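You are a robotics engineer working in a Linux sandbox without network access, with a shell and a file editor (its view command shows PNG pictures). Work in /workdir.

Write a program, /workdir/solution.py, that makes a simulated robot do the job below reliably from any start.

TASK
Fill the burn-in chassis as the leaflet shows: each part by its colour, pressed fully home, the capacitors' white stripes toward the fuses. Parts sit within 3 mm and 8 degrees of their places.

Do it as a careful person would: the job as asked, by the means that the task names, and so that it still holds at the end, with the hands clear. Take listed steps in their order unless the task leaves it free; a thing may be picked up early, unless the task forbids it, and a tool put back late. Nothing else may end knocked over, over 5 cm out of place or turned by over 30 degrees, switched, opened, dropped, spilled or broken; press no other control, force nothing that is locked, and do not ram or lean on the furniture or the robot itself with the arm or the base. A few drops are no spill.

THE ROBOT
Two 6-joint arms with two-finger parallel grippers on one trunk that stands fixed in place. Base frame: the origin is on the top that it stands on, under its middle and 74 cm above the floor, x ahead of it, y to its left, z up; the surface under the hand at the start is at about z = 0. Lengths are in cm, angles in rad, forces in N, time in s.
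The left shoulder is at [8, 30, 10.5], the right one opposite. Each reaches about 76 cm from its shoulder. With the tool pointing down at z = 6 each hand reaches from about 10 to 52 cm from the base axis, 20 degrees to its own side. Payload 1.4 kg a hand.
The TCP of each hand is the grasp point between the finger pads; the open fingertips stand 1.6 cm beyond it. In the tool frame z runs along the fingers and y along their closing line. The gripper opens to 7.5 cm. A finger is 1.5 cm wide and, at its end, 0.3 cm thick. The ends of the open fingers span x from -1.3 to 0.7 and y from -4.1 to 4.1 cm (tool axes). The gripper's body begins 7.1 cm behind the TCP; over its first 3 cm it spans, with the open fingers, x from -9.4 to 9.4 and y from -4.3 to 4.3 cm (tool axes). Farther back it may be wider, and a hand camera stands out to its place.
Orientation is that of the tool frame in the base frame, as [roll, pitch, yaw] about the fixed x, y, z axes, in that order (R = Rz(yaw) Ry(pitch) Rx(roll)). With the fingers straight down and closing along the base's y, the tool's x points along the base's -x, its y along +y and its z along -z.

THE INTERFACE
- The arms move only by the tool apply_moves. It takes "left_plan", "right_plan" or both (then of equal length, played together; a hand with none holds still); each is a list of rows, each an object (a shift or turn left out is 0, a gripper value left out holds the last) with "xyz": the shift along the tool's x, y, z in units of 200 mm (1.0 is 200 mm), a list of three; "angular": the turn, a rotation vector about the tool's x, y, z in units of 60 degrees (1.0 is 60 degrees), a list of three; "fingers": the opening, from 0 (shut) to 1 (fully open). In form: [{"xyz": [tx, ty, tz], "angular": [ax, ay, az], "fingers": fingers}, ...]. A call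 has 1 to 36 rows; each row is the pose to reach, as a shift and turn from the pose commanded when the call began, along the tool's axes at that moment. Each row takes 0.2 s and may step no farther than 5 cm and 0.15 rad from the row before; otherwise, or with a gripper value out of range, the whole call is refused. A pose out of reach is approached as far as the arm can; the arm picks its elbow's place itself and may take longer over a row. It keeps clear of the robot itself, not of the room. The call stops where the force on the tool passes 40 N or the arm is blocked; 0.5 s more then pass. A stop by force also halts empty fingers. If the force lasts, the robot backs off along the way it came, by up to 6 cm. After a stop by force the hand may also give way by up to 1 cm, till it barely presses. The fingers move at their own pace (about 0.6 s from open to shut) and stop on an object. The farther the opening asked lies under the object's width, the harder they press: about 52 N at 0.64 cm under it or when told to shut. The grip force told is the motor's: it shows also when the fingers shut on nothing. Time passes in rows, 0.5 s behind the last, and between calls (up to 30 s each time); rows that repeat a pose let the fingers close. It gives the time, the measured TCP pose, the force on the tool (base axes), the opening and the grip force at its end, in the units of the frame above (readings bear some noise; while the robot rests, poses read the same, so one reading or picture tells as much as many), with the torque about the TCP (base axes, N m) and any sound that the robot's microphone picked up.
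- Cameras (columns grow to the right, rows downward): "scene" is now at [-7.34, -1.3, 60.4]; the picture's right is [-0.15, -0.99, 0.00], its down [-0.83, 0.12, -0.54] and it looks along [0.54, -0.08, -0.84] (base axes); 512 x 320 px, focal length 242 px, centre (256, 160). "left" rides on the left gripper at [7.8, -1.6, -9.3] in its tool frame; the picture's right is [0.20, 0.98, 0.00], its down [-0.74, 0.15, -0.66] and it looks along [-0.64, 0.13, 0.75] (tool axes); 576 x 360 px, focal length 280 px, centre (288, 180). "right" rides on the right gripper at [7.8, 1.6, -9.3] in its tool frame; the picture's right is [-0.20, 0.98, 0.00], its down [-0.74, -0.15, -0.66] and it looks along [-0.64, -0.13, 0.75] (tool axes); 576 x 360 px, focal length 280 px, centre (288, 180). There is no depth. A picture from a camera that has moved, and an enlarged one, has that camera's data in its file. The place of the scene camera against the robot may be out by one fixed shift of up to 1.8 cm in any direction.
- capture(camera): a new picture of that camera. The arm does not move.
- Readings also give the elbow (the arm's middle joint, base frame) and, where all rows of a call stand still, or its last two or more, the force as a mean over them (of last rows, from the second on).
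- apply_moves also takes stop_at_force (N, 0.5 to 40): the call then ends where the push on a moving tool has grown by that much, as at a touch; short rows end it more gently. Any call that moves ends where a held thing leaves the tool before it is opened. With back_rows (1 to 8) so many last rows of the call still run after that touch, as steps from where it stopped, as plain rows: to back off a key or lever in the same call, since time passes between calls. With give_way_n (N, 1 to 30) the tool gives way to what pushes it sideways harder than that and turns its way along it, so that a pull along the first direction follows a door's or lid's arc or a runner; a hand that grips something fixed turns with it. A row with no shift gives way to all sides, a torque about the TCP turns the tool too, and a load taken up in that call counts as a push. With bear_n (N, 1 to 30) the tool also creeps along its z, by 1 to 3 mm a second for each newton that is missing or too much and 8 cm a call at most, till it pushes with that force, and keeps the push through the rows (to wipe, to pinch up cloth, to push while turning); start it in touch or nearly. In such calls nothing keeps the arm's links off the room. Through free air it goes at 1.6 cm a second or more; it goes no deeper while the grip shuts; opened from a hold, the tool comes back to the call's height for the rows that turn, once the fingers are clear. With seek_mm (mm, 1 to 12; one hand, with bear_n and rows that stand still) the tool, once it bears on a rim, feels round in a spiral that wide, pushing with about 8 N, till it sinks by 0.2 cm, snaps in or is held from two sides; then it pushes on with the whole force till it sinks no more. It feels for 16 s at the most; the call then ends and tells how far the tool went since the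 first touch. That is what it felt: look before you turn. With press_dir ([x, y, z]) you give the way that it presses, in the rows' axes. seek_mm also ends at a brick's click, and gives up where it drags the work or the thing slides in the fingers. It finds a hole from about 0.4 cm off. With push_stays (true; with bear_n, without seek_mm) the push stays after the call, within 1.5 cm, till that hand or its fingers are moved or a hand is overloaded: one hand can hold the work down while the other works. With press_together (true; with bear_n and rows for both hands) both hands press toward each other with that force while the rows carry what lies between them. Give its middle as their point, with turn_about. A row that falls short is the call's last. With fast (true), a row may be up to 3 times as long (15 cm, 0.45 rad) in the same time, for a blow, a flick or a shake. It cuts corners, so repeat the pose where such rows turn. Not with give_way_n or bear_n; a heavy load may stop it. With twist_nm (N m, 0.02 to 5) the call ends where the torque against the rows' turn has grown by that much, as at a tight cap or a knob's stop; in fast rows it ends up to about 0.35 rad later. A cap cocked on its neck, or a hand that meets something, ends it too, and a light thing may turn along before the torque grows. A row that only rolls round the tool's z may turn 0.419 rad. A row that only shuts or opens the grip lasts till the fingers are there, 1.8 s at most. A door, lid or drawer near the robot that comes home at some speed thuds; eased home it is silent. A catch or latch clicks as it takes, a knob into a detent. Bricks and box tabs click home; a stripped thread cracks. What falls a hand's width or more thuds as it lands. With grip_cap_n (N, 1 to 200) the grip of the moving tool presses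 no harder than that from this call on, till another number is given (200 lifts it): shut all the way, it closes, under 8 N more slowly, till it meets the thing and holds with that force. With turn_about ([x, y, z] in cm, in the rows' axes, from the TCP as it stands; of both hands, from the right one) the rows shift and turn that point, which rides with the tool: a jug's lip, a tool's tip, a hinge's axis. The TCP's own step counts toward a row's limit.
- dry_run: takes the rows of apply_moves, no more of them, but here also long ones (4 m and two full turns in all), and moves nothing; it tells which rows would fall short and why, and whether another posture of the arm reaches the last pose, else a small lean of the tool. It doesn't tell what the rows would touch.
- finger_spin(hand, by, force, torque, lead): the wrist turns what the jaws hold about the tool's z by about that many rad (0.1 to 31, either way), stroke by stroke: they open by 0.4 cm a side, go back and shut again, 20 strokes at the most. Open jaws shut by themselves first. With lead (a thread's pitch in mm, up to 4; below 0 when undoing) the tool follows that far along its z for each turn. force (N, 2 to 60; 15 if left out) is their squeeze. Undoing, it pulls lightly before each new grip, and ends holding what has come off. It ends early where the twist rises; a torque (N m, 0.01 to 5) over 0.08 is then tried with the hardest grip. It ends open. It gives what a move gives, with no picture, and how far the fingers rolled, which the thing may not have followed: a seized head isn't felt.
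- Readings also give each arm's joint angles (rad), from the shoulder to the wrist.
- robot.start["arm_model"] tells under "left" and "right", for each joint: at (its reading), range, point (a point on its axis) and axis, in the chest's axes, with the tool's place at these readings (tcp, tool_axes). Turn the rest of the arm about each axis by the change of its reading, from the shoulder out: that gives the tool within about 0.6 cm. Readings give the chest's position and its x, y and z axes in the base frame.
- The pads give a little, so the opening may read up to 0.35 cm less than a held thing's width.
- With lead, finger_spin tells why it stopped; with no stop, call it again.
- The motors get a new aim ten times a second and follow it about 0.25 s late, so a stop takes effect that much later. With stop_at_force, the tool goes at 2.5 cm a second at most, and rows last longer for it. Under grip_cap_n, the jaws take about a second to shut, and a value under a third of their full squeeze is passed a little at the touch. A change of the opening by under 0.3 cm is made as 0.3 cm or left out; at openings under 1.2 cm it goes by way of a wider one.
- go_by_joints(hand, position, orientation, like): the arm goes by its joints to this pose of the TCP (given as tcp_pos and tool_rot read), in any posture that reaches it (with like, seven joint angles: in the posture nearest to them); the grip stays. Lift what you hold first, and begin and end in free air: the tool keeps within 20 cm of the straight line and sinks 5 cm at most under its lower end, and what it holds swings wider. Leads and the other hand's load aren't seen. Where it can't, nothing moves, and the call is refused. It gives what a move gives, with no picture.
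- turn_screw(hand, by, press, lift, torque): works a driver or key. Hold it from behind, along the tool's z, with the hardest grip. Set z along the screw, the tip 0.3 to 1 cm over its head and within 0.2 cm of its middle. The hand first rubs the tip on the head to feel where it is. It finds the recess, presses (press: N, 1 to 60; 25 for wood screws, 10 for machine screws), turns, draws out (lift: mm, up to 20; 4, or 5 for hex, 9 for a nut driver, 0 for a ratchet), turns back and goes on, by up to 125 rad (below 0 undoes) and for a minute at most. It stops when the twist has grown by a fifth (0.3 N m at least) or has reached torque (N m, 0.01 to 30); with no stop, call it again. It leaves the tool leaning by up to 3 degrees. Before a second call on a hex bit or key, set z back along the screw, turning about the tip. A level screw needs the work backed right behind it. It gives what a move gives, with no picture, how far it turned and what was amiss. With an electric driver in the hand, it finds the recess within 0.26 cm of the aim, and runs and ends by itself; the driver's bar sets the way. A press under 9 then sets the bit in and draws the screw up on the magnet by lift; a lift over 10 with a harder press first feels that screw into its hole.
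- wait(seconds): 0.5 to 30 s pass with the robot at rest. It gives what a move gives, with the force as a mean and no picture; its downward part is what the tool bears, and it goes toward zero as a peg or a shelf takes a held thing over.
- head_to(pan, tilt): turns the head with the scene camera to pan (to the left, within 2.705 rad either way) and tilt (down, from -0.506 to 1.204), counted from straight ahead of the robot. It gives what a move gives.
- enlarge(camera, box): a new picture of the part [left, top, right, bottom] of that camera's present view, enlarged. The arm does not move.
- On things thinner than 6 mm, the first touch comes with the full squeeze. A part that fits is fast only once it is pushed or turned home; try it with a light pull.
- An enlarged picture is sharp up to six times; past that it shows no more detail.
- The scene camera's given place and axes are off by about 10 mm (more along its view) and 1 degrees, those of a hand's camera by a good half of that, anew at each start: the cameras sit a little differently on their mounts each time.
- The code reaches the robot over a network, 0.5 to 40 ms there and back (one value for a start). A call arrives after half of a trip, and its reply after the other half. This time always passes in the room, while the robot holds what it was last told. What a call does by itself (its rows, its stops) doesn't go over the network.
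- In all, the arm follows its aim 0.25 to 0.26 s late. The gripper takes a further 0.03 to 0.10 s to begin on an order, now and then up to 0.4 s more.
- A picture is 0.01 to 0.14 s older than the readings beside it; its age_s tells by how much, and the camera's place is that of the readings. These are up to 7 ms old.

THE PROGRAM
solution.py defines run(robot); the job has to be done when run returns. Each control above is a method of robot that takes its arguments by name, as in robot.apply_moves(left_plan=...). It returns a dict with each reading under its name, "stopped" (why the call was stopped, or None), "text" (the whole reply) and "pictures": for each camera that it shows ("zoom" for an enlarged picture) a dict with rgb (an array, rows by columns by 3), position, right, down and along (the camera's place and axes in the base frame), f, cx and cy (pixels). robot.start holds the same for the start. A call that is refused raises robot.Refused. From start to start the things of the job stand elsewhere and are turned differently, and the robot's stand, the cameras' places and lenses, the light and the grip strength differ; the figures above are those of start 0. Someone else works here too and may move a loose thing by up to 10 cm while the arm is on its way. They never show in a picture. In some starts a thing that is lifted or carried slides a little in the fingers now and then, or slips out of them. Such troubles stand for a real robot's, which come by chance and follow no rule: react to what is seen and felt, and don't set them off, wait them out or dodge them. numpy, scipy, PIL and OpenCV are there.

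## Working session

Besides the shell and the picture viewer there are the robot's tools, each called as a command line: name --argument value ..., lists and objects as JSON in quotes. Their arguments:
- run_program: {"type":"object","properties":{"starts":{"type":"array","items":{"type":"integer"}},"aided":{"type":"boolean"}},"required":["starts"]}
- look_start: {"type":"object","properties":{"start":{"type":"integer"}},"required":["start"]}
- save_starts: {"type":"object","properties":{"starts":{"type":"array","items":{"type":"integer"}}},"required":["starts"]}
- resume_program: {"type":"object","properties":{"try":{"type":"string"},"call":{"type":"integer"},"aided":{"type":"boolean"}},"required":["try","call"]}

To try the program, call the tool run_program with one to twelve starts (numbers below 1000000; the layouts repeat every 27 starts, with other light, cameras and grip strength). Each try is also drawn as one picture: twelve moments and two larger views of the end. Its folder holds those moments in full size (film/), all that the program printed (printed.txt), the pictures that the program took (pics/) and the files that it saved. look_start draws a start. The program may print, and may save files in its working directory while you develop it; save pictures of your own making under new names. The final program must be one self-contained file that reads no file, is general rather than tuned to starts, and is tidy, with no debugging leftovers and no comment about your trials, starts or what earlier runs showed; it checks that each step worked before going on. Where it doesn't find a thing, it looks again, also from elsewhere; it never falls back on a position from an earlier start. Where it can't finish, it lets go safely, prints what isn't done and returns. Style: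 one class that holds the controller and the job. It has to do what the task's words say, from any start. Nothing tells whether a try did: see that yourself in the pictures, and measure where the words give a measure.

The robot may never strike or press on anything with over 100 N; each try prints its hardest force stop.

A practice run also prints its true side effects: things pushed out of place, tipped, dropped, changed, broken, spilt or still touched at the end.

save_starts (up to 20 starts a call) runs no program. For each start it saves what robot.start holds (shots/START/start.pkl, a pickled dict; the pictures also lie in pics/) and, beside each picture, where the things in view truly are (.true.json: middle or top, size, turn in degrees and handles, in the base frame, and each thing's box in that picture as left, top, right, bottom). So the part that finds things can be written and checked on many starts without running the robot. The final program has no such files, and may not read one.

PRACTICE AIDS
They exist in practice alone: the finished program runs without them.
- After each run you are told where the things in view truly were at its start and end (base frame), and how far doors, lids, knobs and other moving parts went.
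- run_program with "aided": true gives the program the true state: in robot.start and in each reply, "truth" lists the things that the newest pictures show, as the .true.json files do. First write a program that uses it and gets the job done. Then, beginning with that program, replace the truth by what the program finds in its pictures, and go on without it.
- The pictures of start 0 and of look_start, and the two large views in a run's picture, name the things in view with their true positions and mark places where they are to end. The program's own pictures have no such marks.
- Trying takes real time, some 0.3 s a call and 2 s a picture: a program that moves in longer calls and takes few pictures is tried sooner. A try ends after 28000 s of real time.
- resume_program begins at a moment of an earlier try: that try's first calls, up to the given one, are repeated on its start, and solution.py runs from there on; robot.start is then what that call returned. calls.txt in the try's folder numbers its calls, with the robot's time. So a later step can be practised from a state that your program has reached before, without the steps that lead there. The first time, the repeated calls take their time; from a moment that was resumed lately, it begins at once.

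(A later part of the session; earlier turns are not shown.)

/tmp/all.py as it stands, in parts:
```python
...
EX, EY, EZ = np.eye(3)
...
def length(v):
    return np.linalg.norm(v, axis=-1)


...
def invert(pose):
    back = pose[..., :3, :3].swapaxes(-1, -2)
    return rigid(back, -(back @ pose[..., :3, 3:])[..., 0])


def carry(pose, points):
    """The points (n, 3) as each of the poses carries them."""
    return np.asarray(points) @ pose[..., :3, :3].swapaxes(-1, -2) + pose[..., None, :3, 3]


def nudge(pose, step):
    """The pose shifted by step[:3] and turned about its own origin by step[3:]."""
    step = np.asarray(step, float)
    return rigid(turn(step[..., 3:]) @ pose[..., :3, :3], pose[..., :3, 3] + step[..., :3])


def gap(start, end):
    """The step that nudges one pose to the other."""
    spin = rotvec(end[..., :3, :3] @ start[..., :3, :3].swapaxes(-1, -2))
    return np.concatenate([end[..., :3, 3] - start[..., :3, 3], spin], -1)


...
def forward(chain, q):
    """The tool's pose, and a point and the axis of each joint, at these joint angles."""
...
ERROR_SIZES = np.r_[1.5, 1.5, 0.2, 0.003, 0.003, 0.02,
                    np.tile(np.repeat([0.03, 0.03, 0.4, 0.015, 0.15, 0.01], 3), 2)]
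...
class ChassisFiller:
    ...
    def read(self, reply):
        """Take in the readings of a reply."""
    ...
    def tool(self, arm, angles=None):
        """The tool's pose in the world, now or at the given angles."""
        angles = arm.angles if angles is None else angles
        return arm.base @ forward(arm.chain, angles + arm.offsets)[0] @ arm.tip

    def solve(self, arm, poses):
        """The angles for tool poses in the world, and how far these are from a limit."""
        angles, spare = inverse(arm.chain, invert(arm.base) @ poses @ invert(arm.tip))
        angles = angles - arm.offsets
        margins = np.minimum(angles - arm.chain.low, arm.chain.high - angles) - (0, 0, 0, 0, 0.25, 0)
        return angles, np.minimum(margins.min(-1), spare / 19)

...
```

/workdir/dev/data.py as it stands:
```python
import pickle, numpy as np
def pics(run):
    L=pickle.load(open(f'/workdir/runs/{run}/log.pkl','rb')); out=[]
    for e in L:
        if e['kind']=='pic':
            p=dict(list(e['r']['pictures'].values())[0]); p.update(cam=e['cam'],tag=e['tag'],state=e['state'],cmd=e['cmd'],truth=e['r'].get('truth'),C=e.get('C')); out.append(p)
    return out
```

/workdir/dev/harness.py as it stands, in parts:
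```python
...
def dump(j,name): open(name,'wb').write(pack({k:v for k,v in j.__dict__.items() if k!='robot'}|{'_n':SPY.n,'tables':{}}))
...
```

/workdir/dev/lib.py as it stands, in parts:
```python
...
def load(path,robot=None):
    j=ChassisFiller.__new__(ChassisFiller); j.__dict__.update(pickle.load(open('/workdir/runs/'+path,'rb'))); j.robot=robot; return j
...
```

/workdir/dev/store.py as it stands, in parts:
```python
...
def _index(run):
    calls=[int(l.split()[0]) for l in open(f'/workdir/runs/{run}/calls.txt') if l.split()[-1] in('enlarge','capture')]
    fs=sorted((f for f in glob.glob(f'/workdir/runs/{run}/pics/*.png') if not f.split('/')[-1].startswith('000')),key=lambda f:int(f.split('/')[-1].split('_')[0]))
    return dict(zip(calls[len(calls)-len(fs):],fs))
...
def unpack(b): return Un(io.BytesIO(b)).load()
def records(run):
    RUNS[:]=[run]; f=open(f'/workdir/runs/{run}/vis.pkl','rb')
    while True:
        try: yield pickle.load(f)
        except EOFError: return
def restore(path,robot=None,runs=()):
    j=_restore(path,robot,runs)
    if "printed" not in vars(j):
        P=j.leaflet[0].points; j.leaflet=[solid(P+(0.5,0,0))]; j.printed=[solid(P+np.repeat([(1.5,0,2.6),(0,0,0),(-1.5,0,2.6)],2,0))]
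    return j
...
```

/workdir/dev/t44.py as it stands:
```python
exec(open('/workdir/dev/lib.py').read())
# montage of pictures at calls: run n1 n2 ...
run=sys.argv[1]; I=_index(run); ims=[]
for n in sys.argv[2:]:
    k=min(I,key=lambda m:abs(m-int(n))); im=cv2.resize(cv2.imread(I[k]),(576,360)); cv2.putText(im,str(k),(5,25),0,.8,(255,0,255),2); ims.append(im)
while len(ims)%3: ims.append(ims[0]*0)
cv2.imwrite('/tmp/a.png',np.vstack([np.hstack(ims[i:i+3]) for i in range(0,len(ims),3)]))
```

View /tmp/a.png

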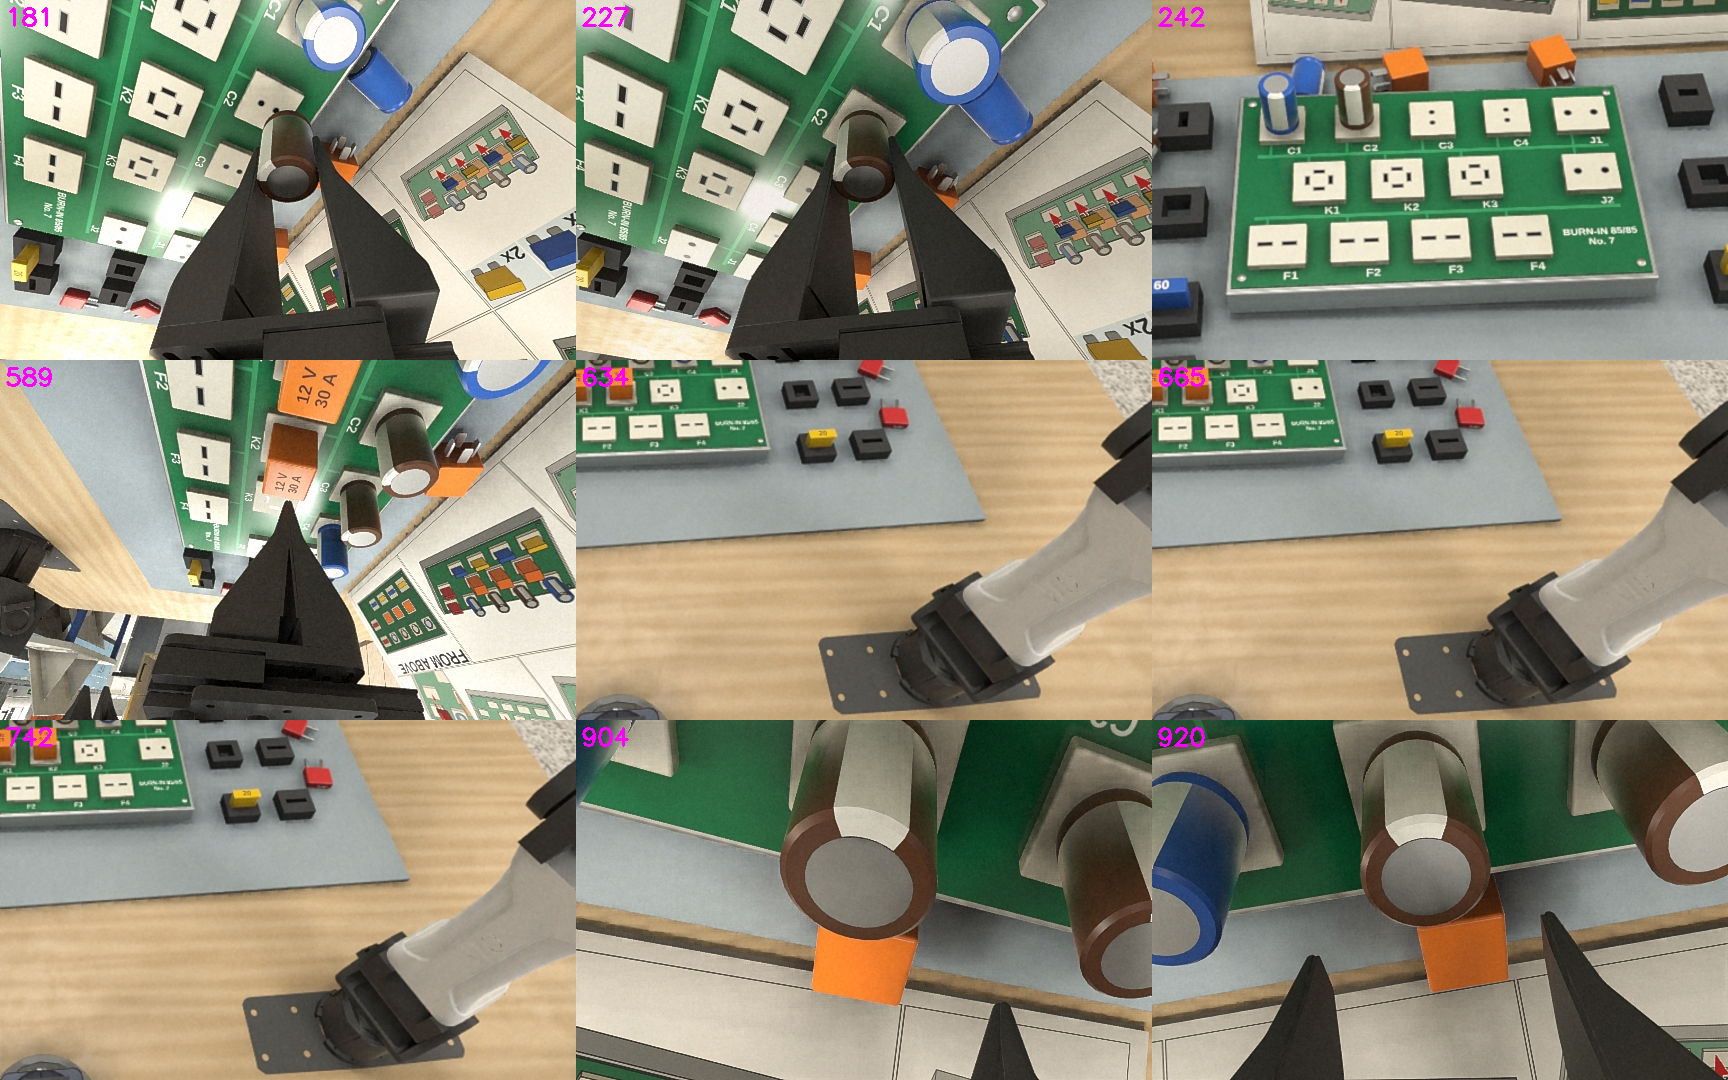

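```bash
cd /workdir && cat > dev/t47.py <<'E'
exec(open('/workdir/dev/lib.py').read())
# arm model errors: residuals of the sightings, and the chassis shift that hand views report
import re
for r in sorted(glob.glob(f'/workdir/runs/{sys.argv[1]}*')):
    run=r.split('/')[-1]; j=restore(run+'/end.pkl')
    out=[]
    for a in j.arms:
        if not a.sightings: continue
        A,P=map(np.array,zip(*a.sightings)); m=gap(P,j.tool(a,A))
        out.append('%s res %s rot %s'%(a.name[0],length(m[:,:3]).round(2),(length(m[:,3:])*57).round(1)))
    print(run[-3:],' | '.join(out))
E
python3 dev/t47.py 045; for s in 108 109 110 116 120 126 127 128 129 130 132; do echo $s $(grep "located" runs/045_start$s/out.txt | wc -l); grep -B12 "located" runs/045_start$s/out.txt | grep "PICK\|PUSH\|located" | awk '/PICK/{a=($0~/left/)?"l":"r"} /PUSH/{a=($0~/left/)?"l":"r"} /located/{n=index($0,"err"); if(n){e=substr($0,n+4); gsub(/[\[\]]/,"",e); split(e,v," "); printf "%s%.1f ",a,sqrt(v[1]^2+v[2]^2+v[3]^2)}} END{print ""}'; done
```

```text
108 l res [0.02 0.1  0.09 0.09 0.09 0.07 0.15] rot [0.2 0.5 0.4 0.3 0.2 0.3 0.5] | r res [0.07 0.05 0.02 0.14 0.11 0.07 0.05] rot [0.2 0.3 0.2 0.2 0.3 0.3 0.3]
109 l res [0.09 0.07 0.05 0.01 0.08 0.12 0.07] rot [0.2 0.2 0.3 0.1 0.3 0.2 0.1] | r res [0.03 0.05 0.07 0.2  0.14 0.12 0.08] rot [0.2 0.3 0.2 0.5 0.3 0.7 0.2]
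110 l res [0.06 0.03 0.04 0.09 0.17 0.02 0.05] rot [0.2 0.  0.3 0.3 0.3 0.2 0.1] | r res [0.03 0.08 0.05 0.18 0.13 0.04 0.09] rot [0.3 0.2 0.4 0.4 0.5 0.1 0.4]
116 l res [0.02 0.07 0.04 0.05 0.08 0.04 0.02] rot [0.2 0.1 0.3 0.3 0.3 0.4 0.2] | r res [0.09 0.06 0.06 0.05 0.04 0.07 0.04] rot [0.4 0.6 0.4 0.3 0.5 0.4 0.3]
120 l res [0.13 0.07 0.03 0.05 0.1  0.07 0.05] rot [0.3 0.1 0.3 0.1 0.2 0.3 0.2] | r res [0.06 0.07 0.04 0.07 0.06 0.06 0.09] rot [0.2 0.2 0.5 0.4 0.1 0.2 0.2]
126 l res [0.05 0.05 0.07 0.07 0.05 0.06 0.05] rot [0.2 0.2 0.3 0.2 0.3 0.3 0.1] | r res [0.05 0.67 0.15 0.05 0.09 0.04 0.15] rot [0.2 0.3 0.3 0.3 0.5 0.5 0.3]
127 l res [0.04 0.02 0.03 0.03 0.12 0.06 0.01] rot [0.5 0.3 0.3 0.4 0.4 0.2 0.3] | r res [0.04 0.03 0.08 0.04 0.03 0.08 0.08] rot [0.2 0.1 0.6 0.3 0.2 0.1 0.1]
128 l res [0.09 0.06 0.1  0.07 0.07 0.04 0.11] rot [0.1 0.2 0.3 0.5 0.4 0.2 0.2] | r res [0.16 0.15 0.27 0.27 0.15 0.24 0.38] rot [0.3 0.4 0.3 0.8 0.2 0.2 0.3]
129 l res [0.04 0.03 0.07 0.04 0.16 0.07 0.11] rot [0.1 0.3 0.2 0.4 0.3 0.4 0.2] | r res [0.03 0.03 0.03 0.02 0.02 0.09 0.1 ] rot [0.2 0.1 0.1 0.3 0.3 0.2 0.2]
130 l res [0.08 0.02 0.02 0.05 0.04 0.06 0.03] rot [0.1 0.3 0.2 0.3 0.3 0.2 0.4] | r res [0.11 0.13 0.09 0.04 0.09 0.03 0.09] rot [0.6 0.2 0.2 0.4 0.1 0.4 0.4]
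132 l res [0.04 0.07 0.06 0.07 0.13 0.03 0.07] rot [0.3 0.2 0.3 0.3 0.2 0.1 0.2] | r res [0.09 0.05 0.12 0.04 0.12 0.09 0.08] rot [0.1 0.2 0.6 0.3 0.1 0.2 0.1]
134 l res [0.11 0.13 0.07 0.05 0.05 0.05 0.07] rot [0.2 0.3 0.1 0.2 0.4 0.3 0.4] | r res [0.02 0.04 0.04] rot [0.2 0.1 0.2]
108 20
r0.2 l0.2 r0.2 r0.3 l0.1 l0.2 l0.3 l0.1 r0.2 r0.2 l0.3 r0.1 r0.3 l0.3 r0.1 l0.2 l0.1 l0.2 l0.2 l0.2 
109 18
r0.2 l0.1 r0.2 r0.2 l0.3 l0.2 l0.2 l0.3 r0.0 l0.2 l0.3 r0.2 r0.3 r0.2 r0.3 l0.2 r0.5 l0.1 
110 21
l0.2 l0.2 l0.3 r0.3 r0.4 r0.4 r0.4 l0.2 r0.3 l0.5 l0.3 l0.3 r1.0 r0.6 r0.4 r0.4 r0.2 l0.2 l0.2 l0.2 l0.2 
116 33
l0.5 l0.3 l0.2 r0.3 r0.2 r0.3 r0.1 r0.2 r0.2 r0.5 r0.4 r0.3 r0.4 r0.3 r0.3 r0.4 r0.4 r0.3 r0.4 r0.4 r0.4 r0.3 r0.3 r0.2 l0.3 l0.2 r0.5 r0.2 r0.4 r0.2 r0.4 l0.3 l0.1 
120 24
r0.4 r0.3 l0.3 l0.2 l0.3 l0.2 l0.1 l0.1 l0.2 l0.3 l0.2 r0.1 l0.2 r0.4 l0.4 l0.3 l0.5 r0.3 r0.2 r0.1 r0.3 l0.1 l0.1 l0.2 
126 19
l0.2 r0.9 l0.4 r0.2 l0.3 l0.3 r0.2 r0.3 r0.4 r1.2 r0.3 r0.3 l0.1 l0.1 l0.1 l0.3 l0.2 l0.2 l0.2 
127 21
r0.3 r0.3 r0.4 r0.2 l0.4 l0.2 r0.4 r0.3 r0.2 r0.4 r0.3 r0.3 r1.6 r1.6 r0.5 r0.2 l0.2 l0.2 r0.2 r0.3 l0.1 
128 37
r0.5 r0.8 r0.7 r0.9 l0.9 l0.2 r0.3 r1.1 r1.3 l0.4 r1.4 r1.2 l0.2 r1.9 l0.3 r1.6 l0.2 r1.7 r1.1 r0.7 r1.1 l0.3 r2.3 l0.3 r2.5 l0.1 l0.2 l1.4 r6.9 r2.1 r0.2 r0.4 l0.2 l0.3 l0.3 r0.2 l0.1 
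129 19
l0.2 l0.3 r0.2 r0.2 l0.2 l0.2 r0.2 r0.3 r0.3 r0.3 r0.3 r0.3 l0.1 l0.3 l0.2 l0.2 l0.2 l0.2 l0.3 
130 18
l0.2 l0.2 r0.3 r0.3 r0.3 r0.3 r0.3 l0.1 l0.2 r0.1 r0.1 r0.2 r0.2 r0.2 r0.2 l0.2 r0.2 l0.1 
132 23
l0.2 l0.1 r0.2 r0.3 r0.4 r0.3 r0.3 r0.3 l0.3 l0.2 r0.3 r0.3 r0.2 r0.1 r0.1 r0.3 r0.3 l0.1 l0.1 l0.2 l0.1 l0.1 l0.1 
```

```bash
cd /workdir && cat > dev/t48.py <<'E'
exec(open('/workdir/dev/lib.py').read())
# collect hand sightings (angles, true tool pose) from the align records of a run
import re
def gather(run):
    j=restore(run+'/end.pkl'); out={'left':[],'right':[]}
    f=open(f'/workdir/runs/{run}/vis.pkl','rb')
    G=globals(); keep=G['_view']; G['_view']=lambda n,pose,gains,depth:Record(n=n,pose=pose)
    for kind,n,b in records(run):
        if kind!='align': continue
        r=unpack(b)
        if r['eye']=='scene' or not r['truth'] : continue
        t=[t for t in r['truth'] if 'chassis' in t['name']]
        if not t or not any(len(x)>1 for x in r['fits']): continue
        if length(np.array(t[0]['centre'])[:2]-r['org'][:2])>0.11 or abs(t[0]['yaw']+90)>0.5: continue
        arm=j.arms[r['eye']=='right']; cam=invert(r['after'])@r['view'].pose
        ang=j.solve(arm,r['prior']@invert(arm.mount))[0]
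        if not out[arm.name] or length(out[arm.name][-1][0]-ang)>.1: out[arm.name].append((ang,cam@invert(arm.mount)))
    G['_view']=keep
    return j,out
D={}
for r in sorted(glob.glob('/workdir/runs/04[45]*')):
    run=r.split('/')[-1]
    try: j,o=gather(run)
    except Exception as e: print(run,e); continue
    D[run]=(j.stand,j.errors,[(a.chain,a.mount,a.sightings,o[a.name]) for a in j.arms])
    s=''
    for a in j.arms:
        if o[a.name]:
            A,P=map(np.array,zip(*o[a.name])); m=length(gap(P,j.tool(a,A))[:,:3]); s+=' %s n%d med %.2f max %.2f'%(a.name[0],len(m),np.median(m),m.max())
    print(run,s)
pickle.dump(D,open('/tmp/sight.pkl','wb'))
E
python3 dev/t48.py
```

```text
044_start71 [Errno 2] No such file or directory: '/workdir/runs/044_start71/end.pkl'
045_start108  l n12 med 0.12 max 0.28 r n24 med 0.12 max 0.26
045_start109  r n40 med 0.12 max 0.32
045_start110  l n18 med 0.15 max 0.29 r n24 med 0.17 max 0.42
045_start116  l n23 med 0.17 max 5.10 r n35 med 0.16 max 0.28
045_start120  l n3 med 0.09 max 0.13 r n34 med 0.11 max 0.34
045_start126  l n8 med 0.24 max 0.42 r n35 med 0.13 max 0.89
045_start127  l n3 med 0.16 max 0.17 r n36 med 0.11 max 0.25
045_start128  l n3 med 0.06 max 0.06 r n1 med 0.95 max 0.95
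045_start129  l n2 med 0.26 max 0.38 r n12 med 0.11 max 0.29
045_start130  l n21 med 0.17 max 0.27 r n33 med 0.13 max 0.28
045_start132  l n9 med 0.12 max 0.20 r n32 med 0.09 max 0.26
045_start134 
```

```bash
cd /workdir && cat > /tmp/q.py <<'E'
exec(open('/workdir/dev/lib.py').read())
for s in (128,126,130,127):
    j=restore(f'045_start{s}/end.pkl'); a=j.arms[1]
    print(s,'errors/sigma',j.errors[:6],j.errors[6:24],j.errors[24:],sep='\n  ')
    nominal=invert(forward(a.chain,a.sightings[0][0]*0)[0])
    print('  mount',[ (x.mount[:3,3]) for x in j.arms])
    if s in(128,126):
        A,P=map(np.array,zip(*a.sightings)); print(np.c_[A,gap(P,j.tool(a,A))*[1,1,1,57,57,57]])
print(sorted(_index('045_start128'))[:60])
E
python3 /tmp/q.py; sed -n 30,75p runs/045_start128/calls.txt | tr '\n' ';'
```

```text
128
  errors/sigma
  [ 0.57  0.55 -0.72 -0.09 -0.41  0.69]
  [-0.18  0.22  0.24  1.33  0.42  0.58 -0.38 -0.21 -0.12  0.42 -0.54  0.29 -0.83  0.11 -1.06 -0.49 -0.12  0.16]
  [-0.47 -0.23 -0.05  3.58  0.89 -0.79  0.53  0.36 -1.32 -0.57  0.49  0.46 -1.08 -0.39 -1.08 -0.62  0.27 -0.15]
  mount [array([  8.41,  -1.67, -10.54]), array([ 7.68,  1.53, -9.36])]
[[ 0.5  -0.58  0.57 -0.29 -0.27  1.08 -0.16 -0.02 -0.02  0.04 -0.05  0.31]
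 [ 1.    0.11  0.05 -0.05  0.67 -1.81 -0.14 -0.06 -0.02  0.14  0.02 -0.35]
 [ 1.03 -1.18  1.18 -0.69  0.75 -1.52  0.26  0.06  0.04 -0.03 -0.15 -0.29]
 [ 0.76 -1.28  1.55 -1.35  0.02  1.59 -0.02  0.17  0.21 -0.05 -0.74  0.21]
 [ 0.12  0.18 -0.07 -0.04 -0.91  1.93  0.15 -0.02 -0.   -0.04  0.03  0.16]
 [-0.14 -0.59  0.81 -0.45 -1.07  1.13 -0.14 -0.19  0.02 -0.01  0.22 -0.08]
 [ 0.02 -1.55  1.4  -0.92 -0.94  1.86  0.33  0.04 -0.19 -0.11  0.27  0.13]]
126
  errors/sigma
  [ 0.68  0.39 -0.16  0.17 -0.35  1.55]
  [-1.19  0.2   0.05 -0.85  0.32  1.17 -1.15  0.37 -0.08  0.47 -0.55  0.78 -0.97 -0.09 -1.35 -0.66 -0.01  0.41]
  [-1.66  0.4   0.53  3.51 -0.88  0.38  1.33 -0.27 -0.25  0.48 -0.78  0.6  -0.45 -0.06 -1.7   0.04 -0.18  0.15]
  mount [array([ 7.76, -1.54, -8.76]), array([  8.38,   1.72, -10.12])]
[[ 0.37 -0.48  0.58 -0.26 -0.28  0.42 -0.05  0.   -0.03 -0.04  0.09 -0.21]
 [ 1.02 -1.09  1.08 -0.57  0.79 -1.63  0.67  0.   -0.    0.15  0.12 -0.28]
 [ 1.09  0.03  0.3  -0.02  1.   -1.82 -0.14  0.    0.06  0.16  0.02 -0.3 ]
 [ 0.42 -0.63  0.52 -0.27  0.23 -1.97  0.04  0.    0.02 -0.15  0.07 -0.18]
 [-0.33 -0.92  1.34 -0.87 -1.13  1.37  0.08 -0.    0.04  0.03 -0.41  0.27]
 [ 0.49 -0.92  1.18 -1.03 -0.06  1.72  0.01  0.04 -0.02 -0.48  0.17  0.17]
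 [-0.11 -0.23  0.52 -0.45 -0.96  1.92 -0.12 -0.04 -0.08  0.06 -0.24  0.17]]
130
  errors/sigma
  [-0.7  -0.25 -0.09  0.05 -0.36 -0.4 ]
  [-0.09  0.17  0.05 -0.54 -0.09 -0.63  0.08 -0.03 -0.22  0.36 -0.5  -0.15 -0.8   0.11 -1.16 -0.56 -1.   -0.24]
  [-0.09  0.36  0.06 -0.91 -0.22 -0.65 -0.27 -0.03  0.04 -0.03 -1.03 -0.35 -1.15  0.26 -0.44 -0.67 -0.66 -0.29]
  mount [array([ 8.32, -1.69, -9.92]), array([ 7.66,  1.27, -8.89])]
127
  errors/sigma
  [-0.   -0.51 -0.38 -0.1  -0.66  0.49]
  [-0.41  0.64  0.   -0.75  0.61  0.47 -0.27 -0.1   0.24  0.33 -1.17  0.07 -0.81  0.09 -0.73  0.08 -1.03  0.13]
  [-0.33  0.14  0.32  0.66  0.7  -1.84  0.27 -0.04 -0.99 -0.38 -1.09  0.11 -0.7  -0.17 -0.81 -0.96 -0.72 -0.56]
  mount [array([ 7.48, -1.17, -8.98]), array([ 7.48,  1.84, -8.1 ])]
[6, 8, 9, 10, 11, 12, 13, 14, 15, 16, 17, 18, 19, 20, 21, 22, 23, 24, 25, 26, 27, 28, 29, 30, 33, 35, 37, 39, 41, 44, 46, 48, 50, 54, 56, 58, 61, 63, 66, 68, 70, 72, 75, 80, 85, 87, 89, 99, 103, 105, 115, 118, 120, 129, 132, 133, 136, 139, 142, 145]
30 15.8 s enlarge;31 19.1 s apply_moves;32 21.3 s apply_moves;33 21.3 s enlarge;34 23.5 s apply_moves;35 23.5 s enlarge;36 27.3 s apply_moves;37 27.4 s capture;38 32.0 s apply_moves;39 32.0 s capture;40 34.9 s apply_moves;41 35.0 s capture;42 40.3 s apply_moves;43 43.2 s apply_moves;44 43.2 s capture;45 46.8 s apply_moves;46 46.8 s capture;47 50.7 s apply_moves;48 50.8 s capture;49 56.1 s apply_moves;50 56.1 s capture;51 59.9 s apply_moves;52 64.3 s apply_moves;53 66.4 s apply_moves;54 66.4 s enlarge;55 68.6 s apply_moves;56 68.6 s enlarge;57 71.8 s apply_moves;58 71.9 s capture;59 77.6 s apply_moves;60 79.7 s apply_moves;61 79.8 s capture;62 83.2 s apply_moves;63 83.2 s capture;64 89.7 s apply_moves;65 92.5 s apply_moves;66 92.5 s capture;67 97.2 s apply_moves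;68 97.2 s capture;69 100.5 s apply_moves;70 100.5 s capture;71 103.6 s apply_moves;72 103.6 s capture;73 108.7 s apply_moves;74 120.2 s apply_moves;75 120.2 s enlarge;
```

```bash
cd /workdir && cat > dev/t49.py <<'E'
exec(open('/workdir/dev/lib.py').read())
D=pickle.load(open('/tmp/sight.pkl','rb'))
def model(chain,stand,x,A):
    off,base,tip,sag,gain=x[:6],x[6:12],x[12:18],x[18:24],x[24:30]
    P,pts,ax=forward(chain,A)
    # gravity torques: masses at elbow, J4, hand
    hand=carry(P,[[-3,0,-10]])[:,0]
    tq=np.zeros_like(A)
    for i in range(1,6):
        for m,p,k in ((1.2,pts[:,2],1),(1.5,pts[:,3],2),(1.0,hand,5)):
            if i<=k: tq[:,i]+=m*np.sum(np.cross(p-pts[:,i],-EZ)*ax[:,i],-1)/10
    return stand@nudge(np.eye(4),base)@forward(chain,A+off+sag*tq+gain*A)[0]@nudge(np.eye(4),tip)
def fit(chain,stand,S,sizes,x0=None):
    A,P=map(np.array,zip(*S))
    def f(e):
        m=gap(P,model(chain,stand,e*sizes,A))/(0.06,0.06,0.06,0.004,0.004,0.004)
        return np.r_[e,(m/(1+(m/3)**2)**.25).ravel()]
    r=least_squares(f,np.zeros(30) if x0 is None else x0); return r.x*sizes,r.cost
def err(chain,stand,x,S):
    A,P=map(np.array,zip(*S)); return length(gap(P,model(chain,stand,x,A))[:,:3])
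if __name__=='__main__':
  for run,(stand,E,arms) in D.items():
    for k,(chain,mount,S,T) in enumerate(arms):
        if len(T)<15 and not(k and run[-3:]=='128'): continue
        s=run[-3:]+'lr'[k]
        for name,sizes in (('std',np.r_[[.03]*6,1.5,1.5,.4,.015,.015,.025,[.15]*3,[.01]*3,[0]*12]),
                ('wide',np.r_[[.03]*3,[.07]*3,1.5,1.5,.4,.015,.015,.025,[.15]*3,[.01]*3,[0]*12]),
                ('tip',np.r_[[.03]*3,[.07]*3,1.5,1.5,.4,.015,.015,.025,[.5]*3,[.04]*3,[0]*12]),
                ('sag',np.r_[[.03]*3,[.07]*3,1.5,1.5,.4,.015,.015,.025,[.15]*3,[.01]*3,[.01]*6,[0]*6]),
                ('gain',np.r_[[.03]*3,[.07]*3,1.5,1.5,.4,.015,.015,.025,[.15]*3,[.01]*3,[0]*6,[.02]*6])):
            x,c=fit(chain,stand,S,sizes); e=err(chain,stand,x,T); xa,ca=fit(chain,stand,S+T,sizes)
            s+=' | %s %.0f %.2f %.2f all %.0f'%(name,c,np.median(e),e.max(),ca)
            if run[-3:] in('126','128') and k: print('    ',name,x[:6]*57,x[12:15],x[15:18]*57,x[18:24]*57,x[24:]*57)
        print(s)
E
python3 dev/t49.py
```

```text
108r | std 13 0.13 0.26 all 62 | wide 12 0.13 0.26 all 61 | tip 12 0.12 0.25 all 61 | sag 11 0.09 0.25 all 54 | gain 9 0.10 0.30 all 54
109r | std 20 0.12 0.32 all 89 | wide 19 0.11 0.32 all 88 | tip 18 0.11 0.32 all 86 | sag 16 0.17 0.40 all 81 | gain 16 0.12 0.30 all 80
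110l | std 11 0.15 0.30 all 57 | wide 10 0.15 0.30 all 56 | tip 9 0.15 0.30 all 54 | sag 9 0.15 0.28 all 52 | gain 9 0.15 0.30 all 51
110r | std 24 0.17 0.42 all 94 | wide 19 0.18 0.40 all 89 | tip 18 0.18 0.39 all 88 | sag 15 0.22 0.39 all 83 | gain 13 0.23 0.40 all 80
116l | std 9 0.17 5.10 all 449 | wide 9 0.17 5.10 all 449 | tip 8 0.16 5.10 all 448 | sag 9 0.16 5.10 all 448 | gain 8 0.17 5.09 all 444
116r | std 19 0.16 0.28 all 86 | wide 17 0.16 0.28 all 83 | tip 16 0.16 0.28 all 83 | sag 13 0.16 0.29 all 73 | gain 14 0.15 0.30 all 74
120r | std 14 0.11 0.34 all 88 | wide 12 0.11 0.34 all 86 | tip 11 0.10 0.36 all 86 | sag 10 0.15 0.39 all 84 | gain 10 0.12 0.33 all 82
     std [-0.92  0.68  0.96  5.97 -1.51  0.66] [-0.07 -0.01 -0.26] [ 0.03 -0.11  0.08] [0. 0. 0. 0. 0. 0.] [0. 0. 0. 0. 0. 0.]
     wide [-0.91  0.66  0.73  6.21 -1.52  0.7 ] [-0.07 -0.02 -0.25] [ 0.03 -0.1   0.04] [0. 0. 0. 0. 0. 0.] [0. 0. 0. 0. 0. 0.]
     tip [-0.92  0.62  0.88  6.11 -1.53  0.56] [-0.06 -0.   -0.3 ] [ 0.03 -0.11  0.19] [0. 0. 0. 0. 0. 0.] [0. 0. 0. 0. 0. 0.]
     sag [-0.93  0.51  1.1   6.15 -1.51  0.7 ] [-0.06 -0.02 -0.27] [ 0.02 -0.09  0.04] [-0.    0.03 -0.03  0.14  0.14 -0.22] [0. 0. 0. 0. 0. 0.]
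     gain [-0.86  1.02 -0.08  6.35 -1.55  0.75] [-0.11 -0.02 -0.08] [ 0.01 -0.1   0.03] [ 0. -0.  0. -0. -0. -0.] [0.02 0.38 0.66 0.28 0.01 0.18]
126r | std 42 0.14 0.90 all 215 | wide 36 0.13 0.88 all 208 | tip 35 0.12 0.90 all 206 | sag 35 0.12 0.90 all 193 | gain 29 0.26 1.02 all 182
127r | std 13 0.11 0.25 all 85 | wide 11 0.11 0.25 all 83 | tip 10 0.11 0.26 all 81 | sag 8 0.09 0.25 all 72 | gain 6 0.10 0.23 all 73
     std [-0.2  -0.39  0.12  5.93  1.53 -1.36] [-0.16 -0.06 -0.16] [-0.35  0.15 -0.08] [0. 0. 0. 0. 0. 0.] [0. 0. 0. 0. 0. 0.]
     wide [-0.21 -0.37 -0.6   6.65  1.53 -1.5 ] [-0.17 -0.05 -0.16] [-0.35  0.15  0.02] [0. 0. 0. 0. 0. 0.] [0. 0. 0. 0. 0. 0.]
     tip [-0.21 -0.42 -0.58  6.65  1.52 -1.18] [-0.18 -0.07 -0.18] [-0.36  0.17 -0.28] [0. 0. 0. 0. 0. 0.] [0. 0. 0. 0. 0. 0.]
     sag [-0.22 -0.76 -2.31  6.41  1.59 -1.51] [-0.28 -0.04 -0.05] [-0.34  0.12  0.02] [-0.    0.03  0.27  0.51 -0.22 -0.16] [0. 0. 0. 0. 0. 0.]
     gain [-0.14 -0.27 -1.21  6.55  1.53 -1.64] [-0.31 -0.04 -0.05] [-0.28  0.12  0.01] [-0.  0.  0.  0.  0. -0.] [-0.33  0.34  0.4  -0.51  0.09  0.26]
128r | std 57 0.98 0.98 all 82 | wide 51 0.88 0.88 all 73 | tip 50 0.89 0.89 all 72 | sag 42 0.98 0.98 all 67 | gain 37 1.16 1.16 all 66
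130l | std 9 0.17 0.27 all 57 | wide 9 0.17 0.27 all 56 | tip 7 0.17 0.27 all 54 | sag 8 0.14 0.28 all 51 | gain 6 0.22 0.31 all 48
130r | std 18 0.13 0.28 all 88 | wide 18 0.13 0.28 all 88 | tip 16 0.14 0.29 all 87 | sag 14 0.18 0.29 all 78 | gain 16 0.13 0.29 all 79
132r | std 17 0.09 0.26 all 79 | wide 16 0.09 0.26 all 77 | tip 14 0.11 0.26 all 76 | sag 11 0.10 0.28 all 68 | gain 12 0.12 0.32 all 70
```

```bash
cd /workdir && cat > /tmp/q.py <<'E'
src=open('/workdir/dev/t49.py').read().split("if __name__")[0]; exec(src)
sizes=np.r_[[.03]*3,[.07]*3,1.5,1.5,.4,.015,.015,.025,[.15]*3,[.01]*3,[0]*12]
for run in ('045_start126','045_start128'):
    stand,E,arms=D[run]; chain,mount,S,T=arms[1]
    x,c=fit(chain,stand,S+T,sizes); A,P=map(np.array,zip(*(S+T))); M=model(chain,stand,x,A); m=gap(P,M)
    for a,r,p in zip(A,m,P):
        if length(r[:3])>.22 or run[-1]=='8': print(a,p[:3,3],r*[1,1,1,57,57,57])
E
python3 /tmp/q.py; python3 dev/t44.py 045_start128 58 61 63 66 68 70 72 54 56
```

```text
[ 1.02 -1.09  1.08 -0.57  0.79 -1.63] [ -7.54 -11.41  19.17] [ 0.64 -0.05  0.08  0.07  0.08 -0.2 ]
[-0.33 -0.92  1.34 -0.87 -1.13  1.37] [-8.31 -8.69 15.64] [ 0.21 -0.13  0.1   0.12 -0.28  0.45]
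[ 0.53  0.24 -0.26 -0.08  0.02  1.28] [4.76 5.33 9.73] [ 0.32  0.07  0.11  0.19 -0.19  0.3 ]
[ 0.53  0.26 -0.19 -0.18  0.03  1.24] [5.83 5.32 7.68] [ 0.13  0.24  0.06  0.08 -0.01  0.11]
[ 0.53  0.27 -0.33 -0.04  0.01  1.25] [ 4.91  5.61 10.41] [ 0.39  0.04  0.21  0.07 -0.22  0.26]
[ 0.51  0.24 -0.31 -0.08  0.04 -0.03] [ 5.51 -0.52 10.9 ] [ 0.44  0.3   0.08  0.08 -0.1   0.64]
[ 0.52  0.24 -0.23 -0.15  0.03 -0.05] [5.61 0.2  9.06] [ 0.37 -0.03  0.06 -0.03 -0.05 -0.27]
[ 0.51  0.29 -0.38 -0.03  0.03 -0.04] [ 5.16  0.01 10.87] [ 0.71  0.03  0.1   0.03 -0.12  0.36]
[ 0.25 -0.15  0.29 -0.25  0.04  0.22] [  0.32 -11.26  10.61] [-0.2   0.11 -0.03 -0.29 -0.54  0.16]
[ 0.97  0.16 -0.08 -0.19  0.01 -0.59] [-5.33 10.75  8.5 ] [-0.17  0.14  0.07  0.15  0.01  0.24]
[ 0.97  0.12 -0.   -0.25  0.01 -0.63] [-5.42 10.45  8.44] [-0.22  0.15 -0.05  0.05  0.05 -0.1 ]
[ 0.5  -0.58  0.57 -0.29 -0.27  1.08] [-10.48  -4.45  16.28] [-0.31 -0.1  -0.01  0.03  0.07  0.27]
[ 1.    0.11  0.05 -0.05  0.67 -1.81] [ 3.05  1.29 13.57] [-0.17 -0.05 -0.02  0.15  0.11 -0.39]
[ 1.03 -1.18  1.18 -0.69  0.75 -1.52] [ -7.67 -15.63  18.02] [ 0.17  0.01  0.06 -0.07 -0.11 -0.35]
[ 0.76 -1.28  1.55 -1.35  0.02  1.59] [-12.14  -2.46   9.34] [ 0.01  0.24  0.2  -0.1  -0.63  0.16]
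[ 0.12  0.18 -0.07 -0.04 -0.91  1.93] [ 9.58 -2.97 16.8 ] [ 0.03 -0.03  0.02  0.04  0.12  0.11]
[-0.14 -0.59  0.81 -0.45 -1.07  1.13] [ -4.66 -10.11  20.27] [-0.16 -0.19  0.02  0.02  0.3  -0.11]
[ 0.02 -1.55  1.4  -0.92 -0.94  1.86] [-14.76  -7.58  20.64] [ 0.07  0.07 -0.21 -0.11  0.35  0.09]
[ 0.59  0.38 -0.53 -0.02 -0.03  1.43] [ 6.04  5.7  10.63] [ 0.68  0.1  -0.03  0.03 -0.12  0.28]
```

View /tmp/a.png

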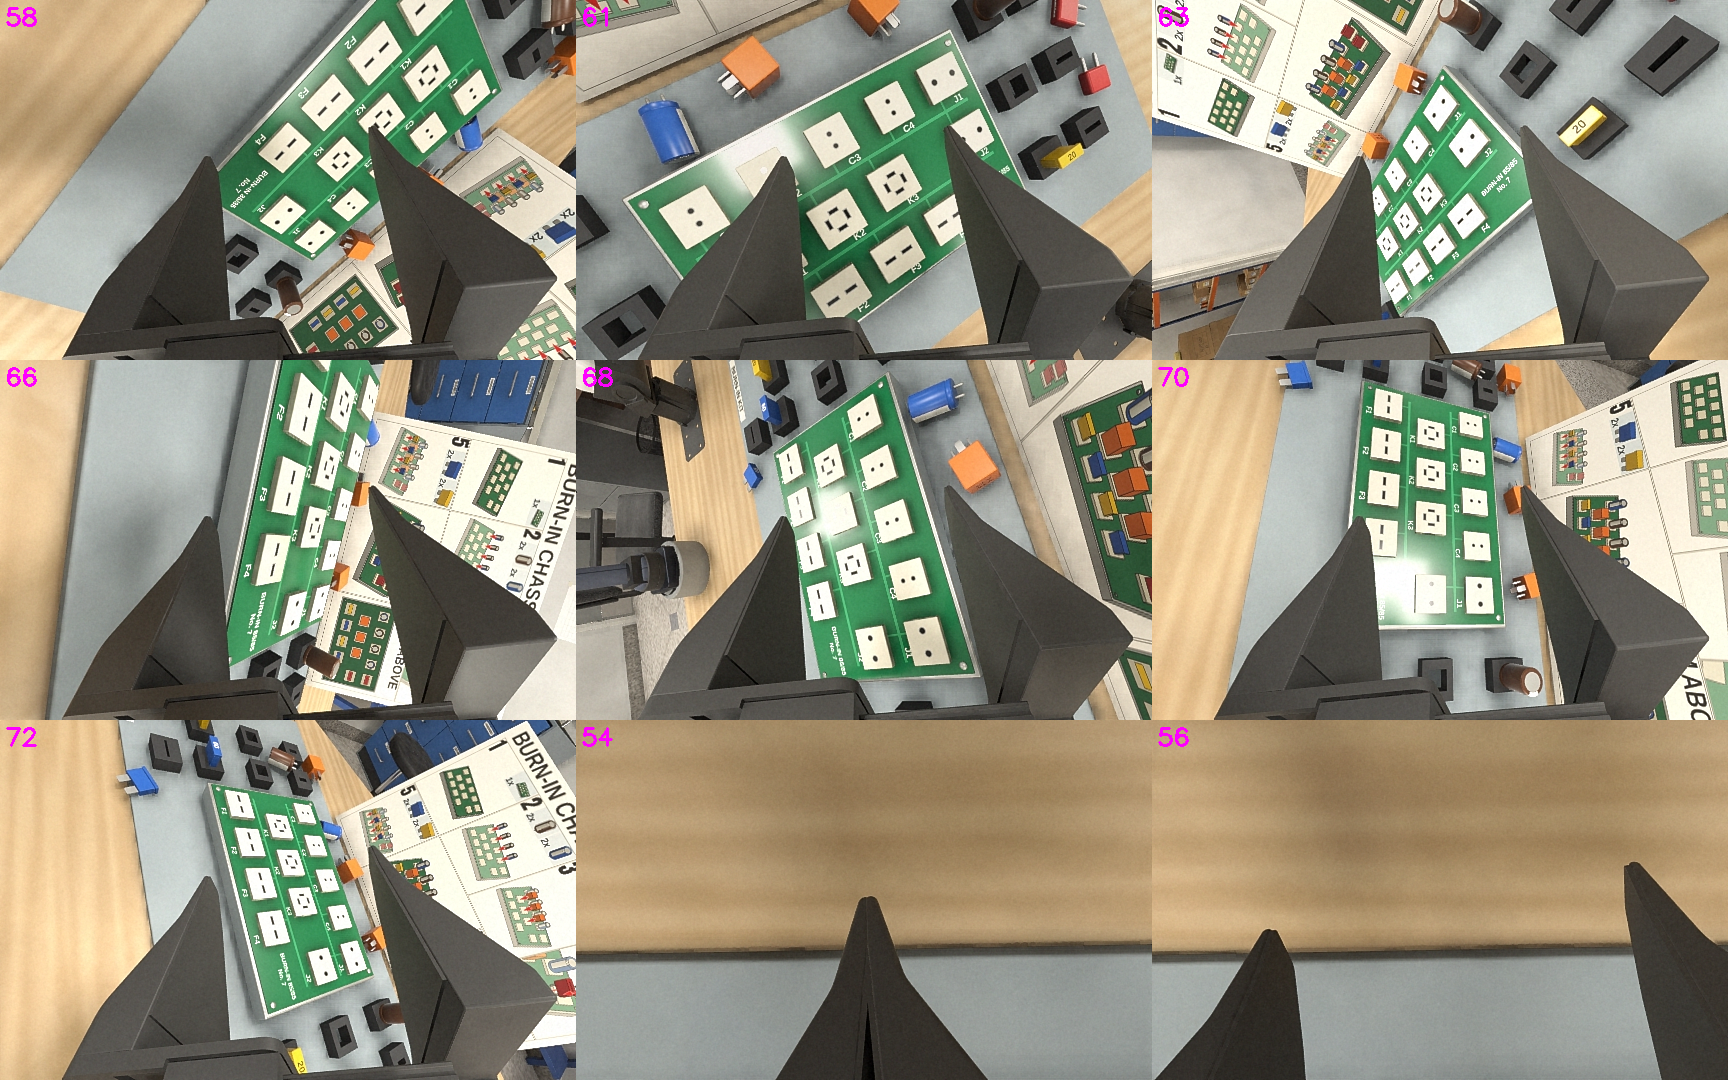

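```bash
cd /workdir && cat > /tmp/q.py <<'E'
src=open('/workdir/dev/t49.py').read().split("if __name__")[0]; exec(src)
for run,(stand,E,arms) in D.items():
    for k in (0,1):
        c=arms[k][0]; p=c.points
        print(run[-3:],'lr'[k],'len',length(np.diff(p,axis=0)),'wrist-tcp %.2f'%length(c.wrist-c.tool[:3,3]),'J4-wrist %.2f'%length((c.wrist-p[3])[[0,2]]),'p1',p[1],'low',c.low[2:4],'hi',c.high[3],'off',(E*ERROR_SIZES)[6+18*k:12+18*k]*57)
E
python3 /tmp/q.py
```

```text
108 l len [ 4.55 26.4  25.22  8.39  5.29] wrist-tcp 17.21 J4-wrist 7.40 p1 [ 8.01 29.98 10.49] low [-0.89 -2.92] hi 0.15568000000000004 off [ 1.46  0.63  0.68  2.6   1.19 -1.48]
108 r len [ 4.55 26.41 25.22  8.39  5.3 ] wrist-tcp 17.20 J4-wrist 7.40 p1 [  8.01 -29.98  10.49] low [-0.84 -2.96] hi 0.10942999999999992 off [ 0.96  0.64 -0.37 -0.95 -1.98 -0.48]
109 l len [ 4.55 26.4  25.23  8.39  5.3 ] wrist-tcp 17.20 J4-wrist 7.40 p1 [ 8.   29.99 10.5 ] low [-0.89 -2.92] hi 0.15551000000000004 off [ 0.13  0.15  0.65 -0.3  -1.08 -0.67]
109 r len [ 4.55 26.4  25.22  8.39  5.29] wrist-tcp 17.20 J4-wrist 7.41 p1 [  8.   -29.97  10.5 ] low [-0.84 -2.96] hi 0.10873 off [ 0.5  -0.1  -0.08 -0.31  1.43  2.02]
110 l len [ 4.55 26.4  25.23  8.39  5.3 ] wrist-tcp 17.20 J4-wrist 7.40 p1 [ 8.01 29.98 10.5 ] low [-0.85 -2.96] hi 0.1127499999999999 off [1.93 0.08 0.94 0.24 1.73 1.59]
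110 r len [ 4.55 26.4  25.22  8.39  5.3 ] wrist-tcp 17.21 J4-wrist 7.40 p1 [  8.01 -29.98  10.5 ] low [-0.82 -2.98] hi 0.08796000000000004 off [ 1.19 -0.08 -1.11 -3.42 -1.93  3.89]
116 l len [ 4.55 26.4  25.22  8.39  5.3 ] wrist-tcp 17.20 J4-wrist 7.40 p1 [ 8.01 29.98 10.48] low [-0.89 -2.92] hi 0.1537599999999999 off [ 0.91  0.81  0.62  0.69 -0.34 -0.18]
116 r len [ 4.55 26.41 25.22  8.38  5.3 ] wrist-tcp 17.21 J4-wrist 7.39 p1 [  8.01 -29.98  10.48] low [-0.84 -2.96] hi 0.10996000000000006 off [ 1.8   0.45 -0.6  -1.7   3.45 -1.52]
120 l len [ 4.55 26.4  25.22  8.39  5.29] wrist-tcp 17.20 J4-wrist 7.40 p1 [ 8.01 29.99 10.5 ] low [-0.89 -2.92] hi 0.15097000000000005 off [ 0.64  0.64 -0.04  1.6  -2.09 -0.47]
120 r len [ 4.55 26.4  25.22  8.39  5.29] wrist-tcp 17.20 J4-wrist 7.41 p1 [  8.01 -29.97  10.5 ] low [-0.84 -2.96] hi 0.10820999999999992 off [ 0.98  0.5   0.45 -3.23 -1.33  1.3 ]
126 l len [ 4.55 26.41 25.23  8.39  5.3 ] wrist-tcp 17.20 J4-wrist 7.40 p1 [ 8.01 29.99 10.51] low [-0.93 -2.88] hi 0.18710000000000004 off [-2.03  0.34  0.09 -1.46  0.55  2.  ]
126 r len [ 4.55 26.41 25.22  8.4   5.3 ] wrist-tcp 17.20 J4-wrist 7.41 p1 [  8.01 -29.97  10.51] low [-0.84 -2.96] hi 0.11030999999999991 off [-2.83  0.68  0.91  5.99 -1.5   0.65]
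127 l len [ 4.55 26.4  25.23  8.39  5.29] wrist-tcp 17.20 J4-wrist 7.40 p1 [ 8.   29.98 10.51] low [-0.89 -2.92] hi 0.1548099999999999 off [-0.71  1.1   0.01 -1.28  1.04  0.8 ]
127 r len [ 4.55 26.4  25.22  8.39  5.3 ] wrist-tcp 17.21 J4-wrist 7.40 p1 [  8.   -29.98  10.51] low [-0.84 -2.96] hi 0.11169999999999991 off [-0.57  0.23  0.55  1.12  1.19 -3.15]
128 l len [ 4.55 26.4  25.22  8.38  5.29] wrist-tcp 17.21 J4-wrist 7.39 p1 [ 8.   29.98 10.5 ] low [-0.92 -2.89] hi 0.1850099999999999 off [-0.32  0.38  0.41  2.28  0.72  0.99]
128 r len [ 4.55 26.41 25.22  8.38  5.3 ] wrist-tcp 17.21 J4-wrist 7.40 p1 [  8.   -29.98  10.5 ] low [-0.84 -2.96] hi 0.10891000000000006 off [-0.8  -0.4  -0.08  6.12  1.52 -1.35]
129 l len [ 4.55 26.4  25.23  8.39  5.3 ] wrist-tcp 17.20 J4-wrist 7.40 p1 [ 7.99 29.99 10.49] low [-0.88 -2.94] hi 0.13334000000000001 off [-1.3   0.21  0.   -4.55  0.43 -2.53]
129 r len [ 4.55 26.4  25.22  8.39  5.3 ] wrist-tcp 17.19 J4-wrist 7.40 p1 [  7.99 -29.97  10.49] low [-0.84 -2.96] hi 0.11013000000000006 off [-0.85  0.34  0.72 -2.26 -0.35 -0.13]
130 l len [ 4.55 26.4  25.22  8.39  5.3 ] wrist-tcp 17.20 J4-wrist 7.40 p1 [ 8.   29.97 10.5 ] low [-0.89 -2.92] hi 0.1546399999999999 off [-0.16  0.29  0.08 -0.92 -0.16 -1.07]
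130 r len [ 4.55 26.4  25.22  8.39  5.29] wrist-tcp 17.19 J4-wrist 7.41 p1 [  8.   -29.99  10.5 ] low [-0.84 -2.96] hi 0.11082999999999998 off [-0.15  0.61  0.11 -1.56 -0.38 -1.12]
132 l len [ 4.55 26.4  25.22  8.39  5.29] wrist-tcp 17.20 J4-wrist 7.40 p1 [ 8.01 29.98 10.5 ] low [-0.89 -2.92] hi 0.15446000000000004 off [ 0.21  0.61 -0.28  0.29 -1.95  0.87]
132 r len [ 4.55 26.4  25.22  8.39  5.3 ] wrist-tcp 17.20 J4-wrist 7.40 p1 [  6.96 -31.76  10.5 ] low [-0.95 -2.9 ] hi 0.16911999999999994 off [ 0.16  0.52 -0.15 -0.94 -0.74 -3.2 ]
134 l len [ 4.55 26.4  25.22  8.39  5.29] wrist-tcp 17.20 J4-wrist 7.40 p1 [ 8.02 29.98 10.49] low [-0.89 -2.92] hi 0.15183999999999997 off [ 0.22  0.8   0.27 -0.25  0.73 -0.24]
134 r len [ 4.55 26.4  25.22  8.39  5.3 ] wrist-tcp 17.20 J4-wrist 7.40 p1 [  8.02 -29.98  10.49] low [-0.84 -2.96] hi 0.10838999999999999 off [-0.21  0.85 -0.99  0.63 -0.44  0.59]
```

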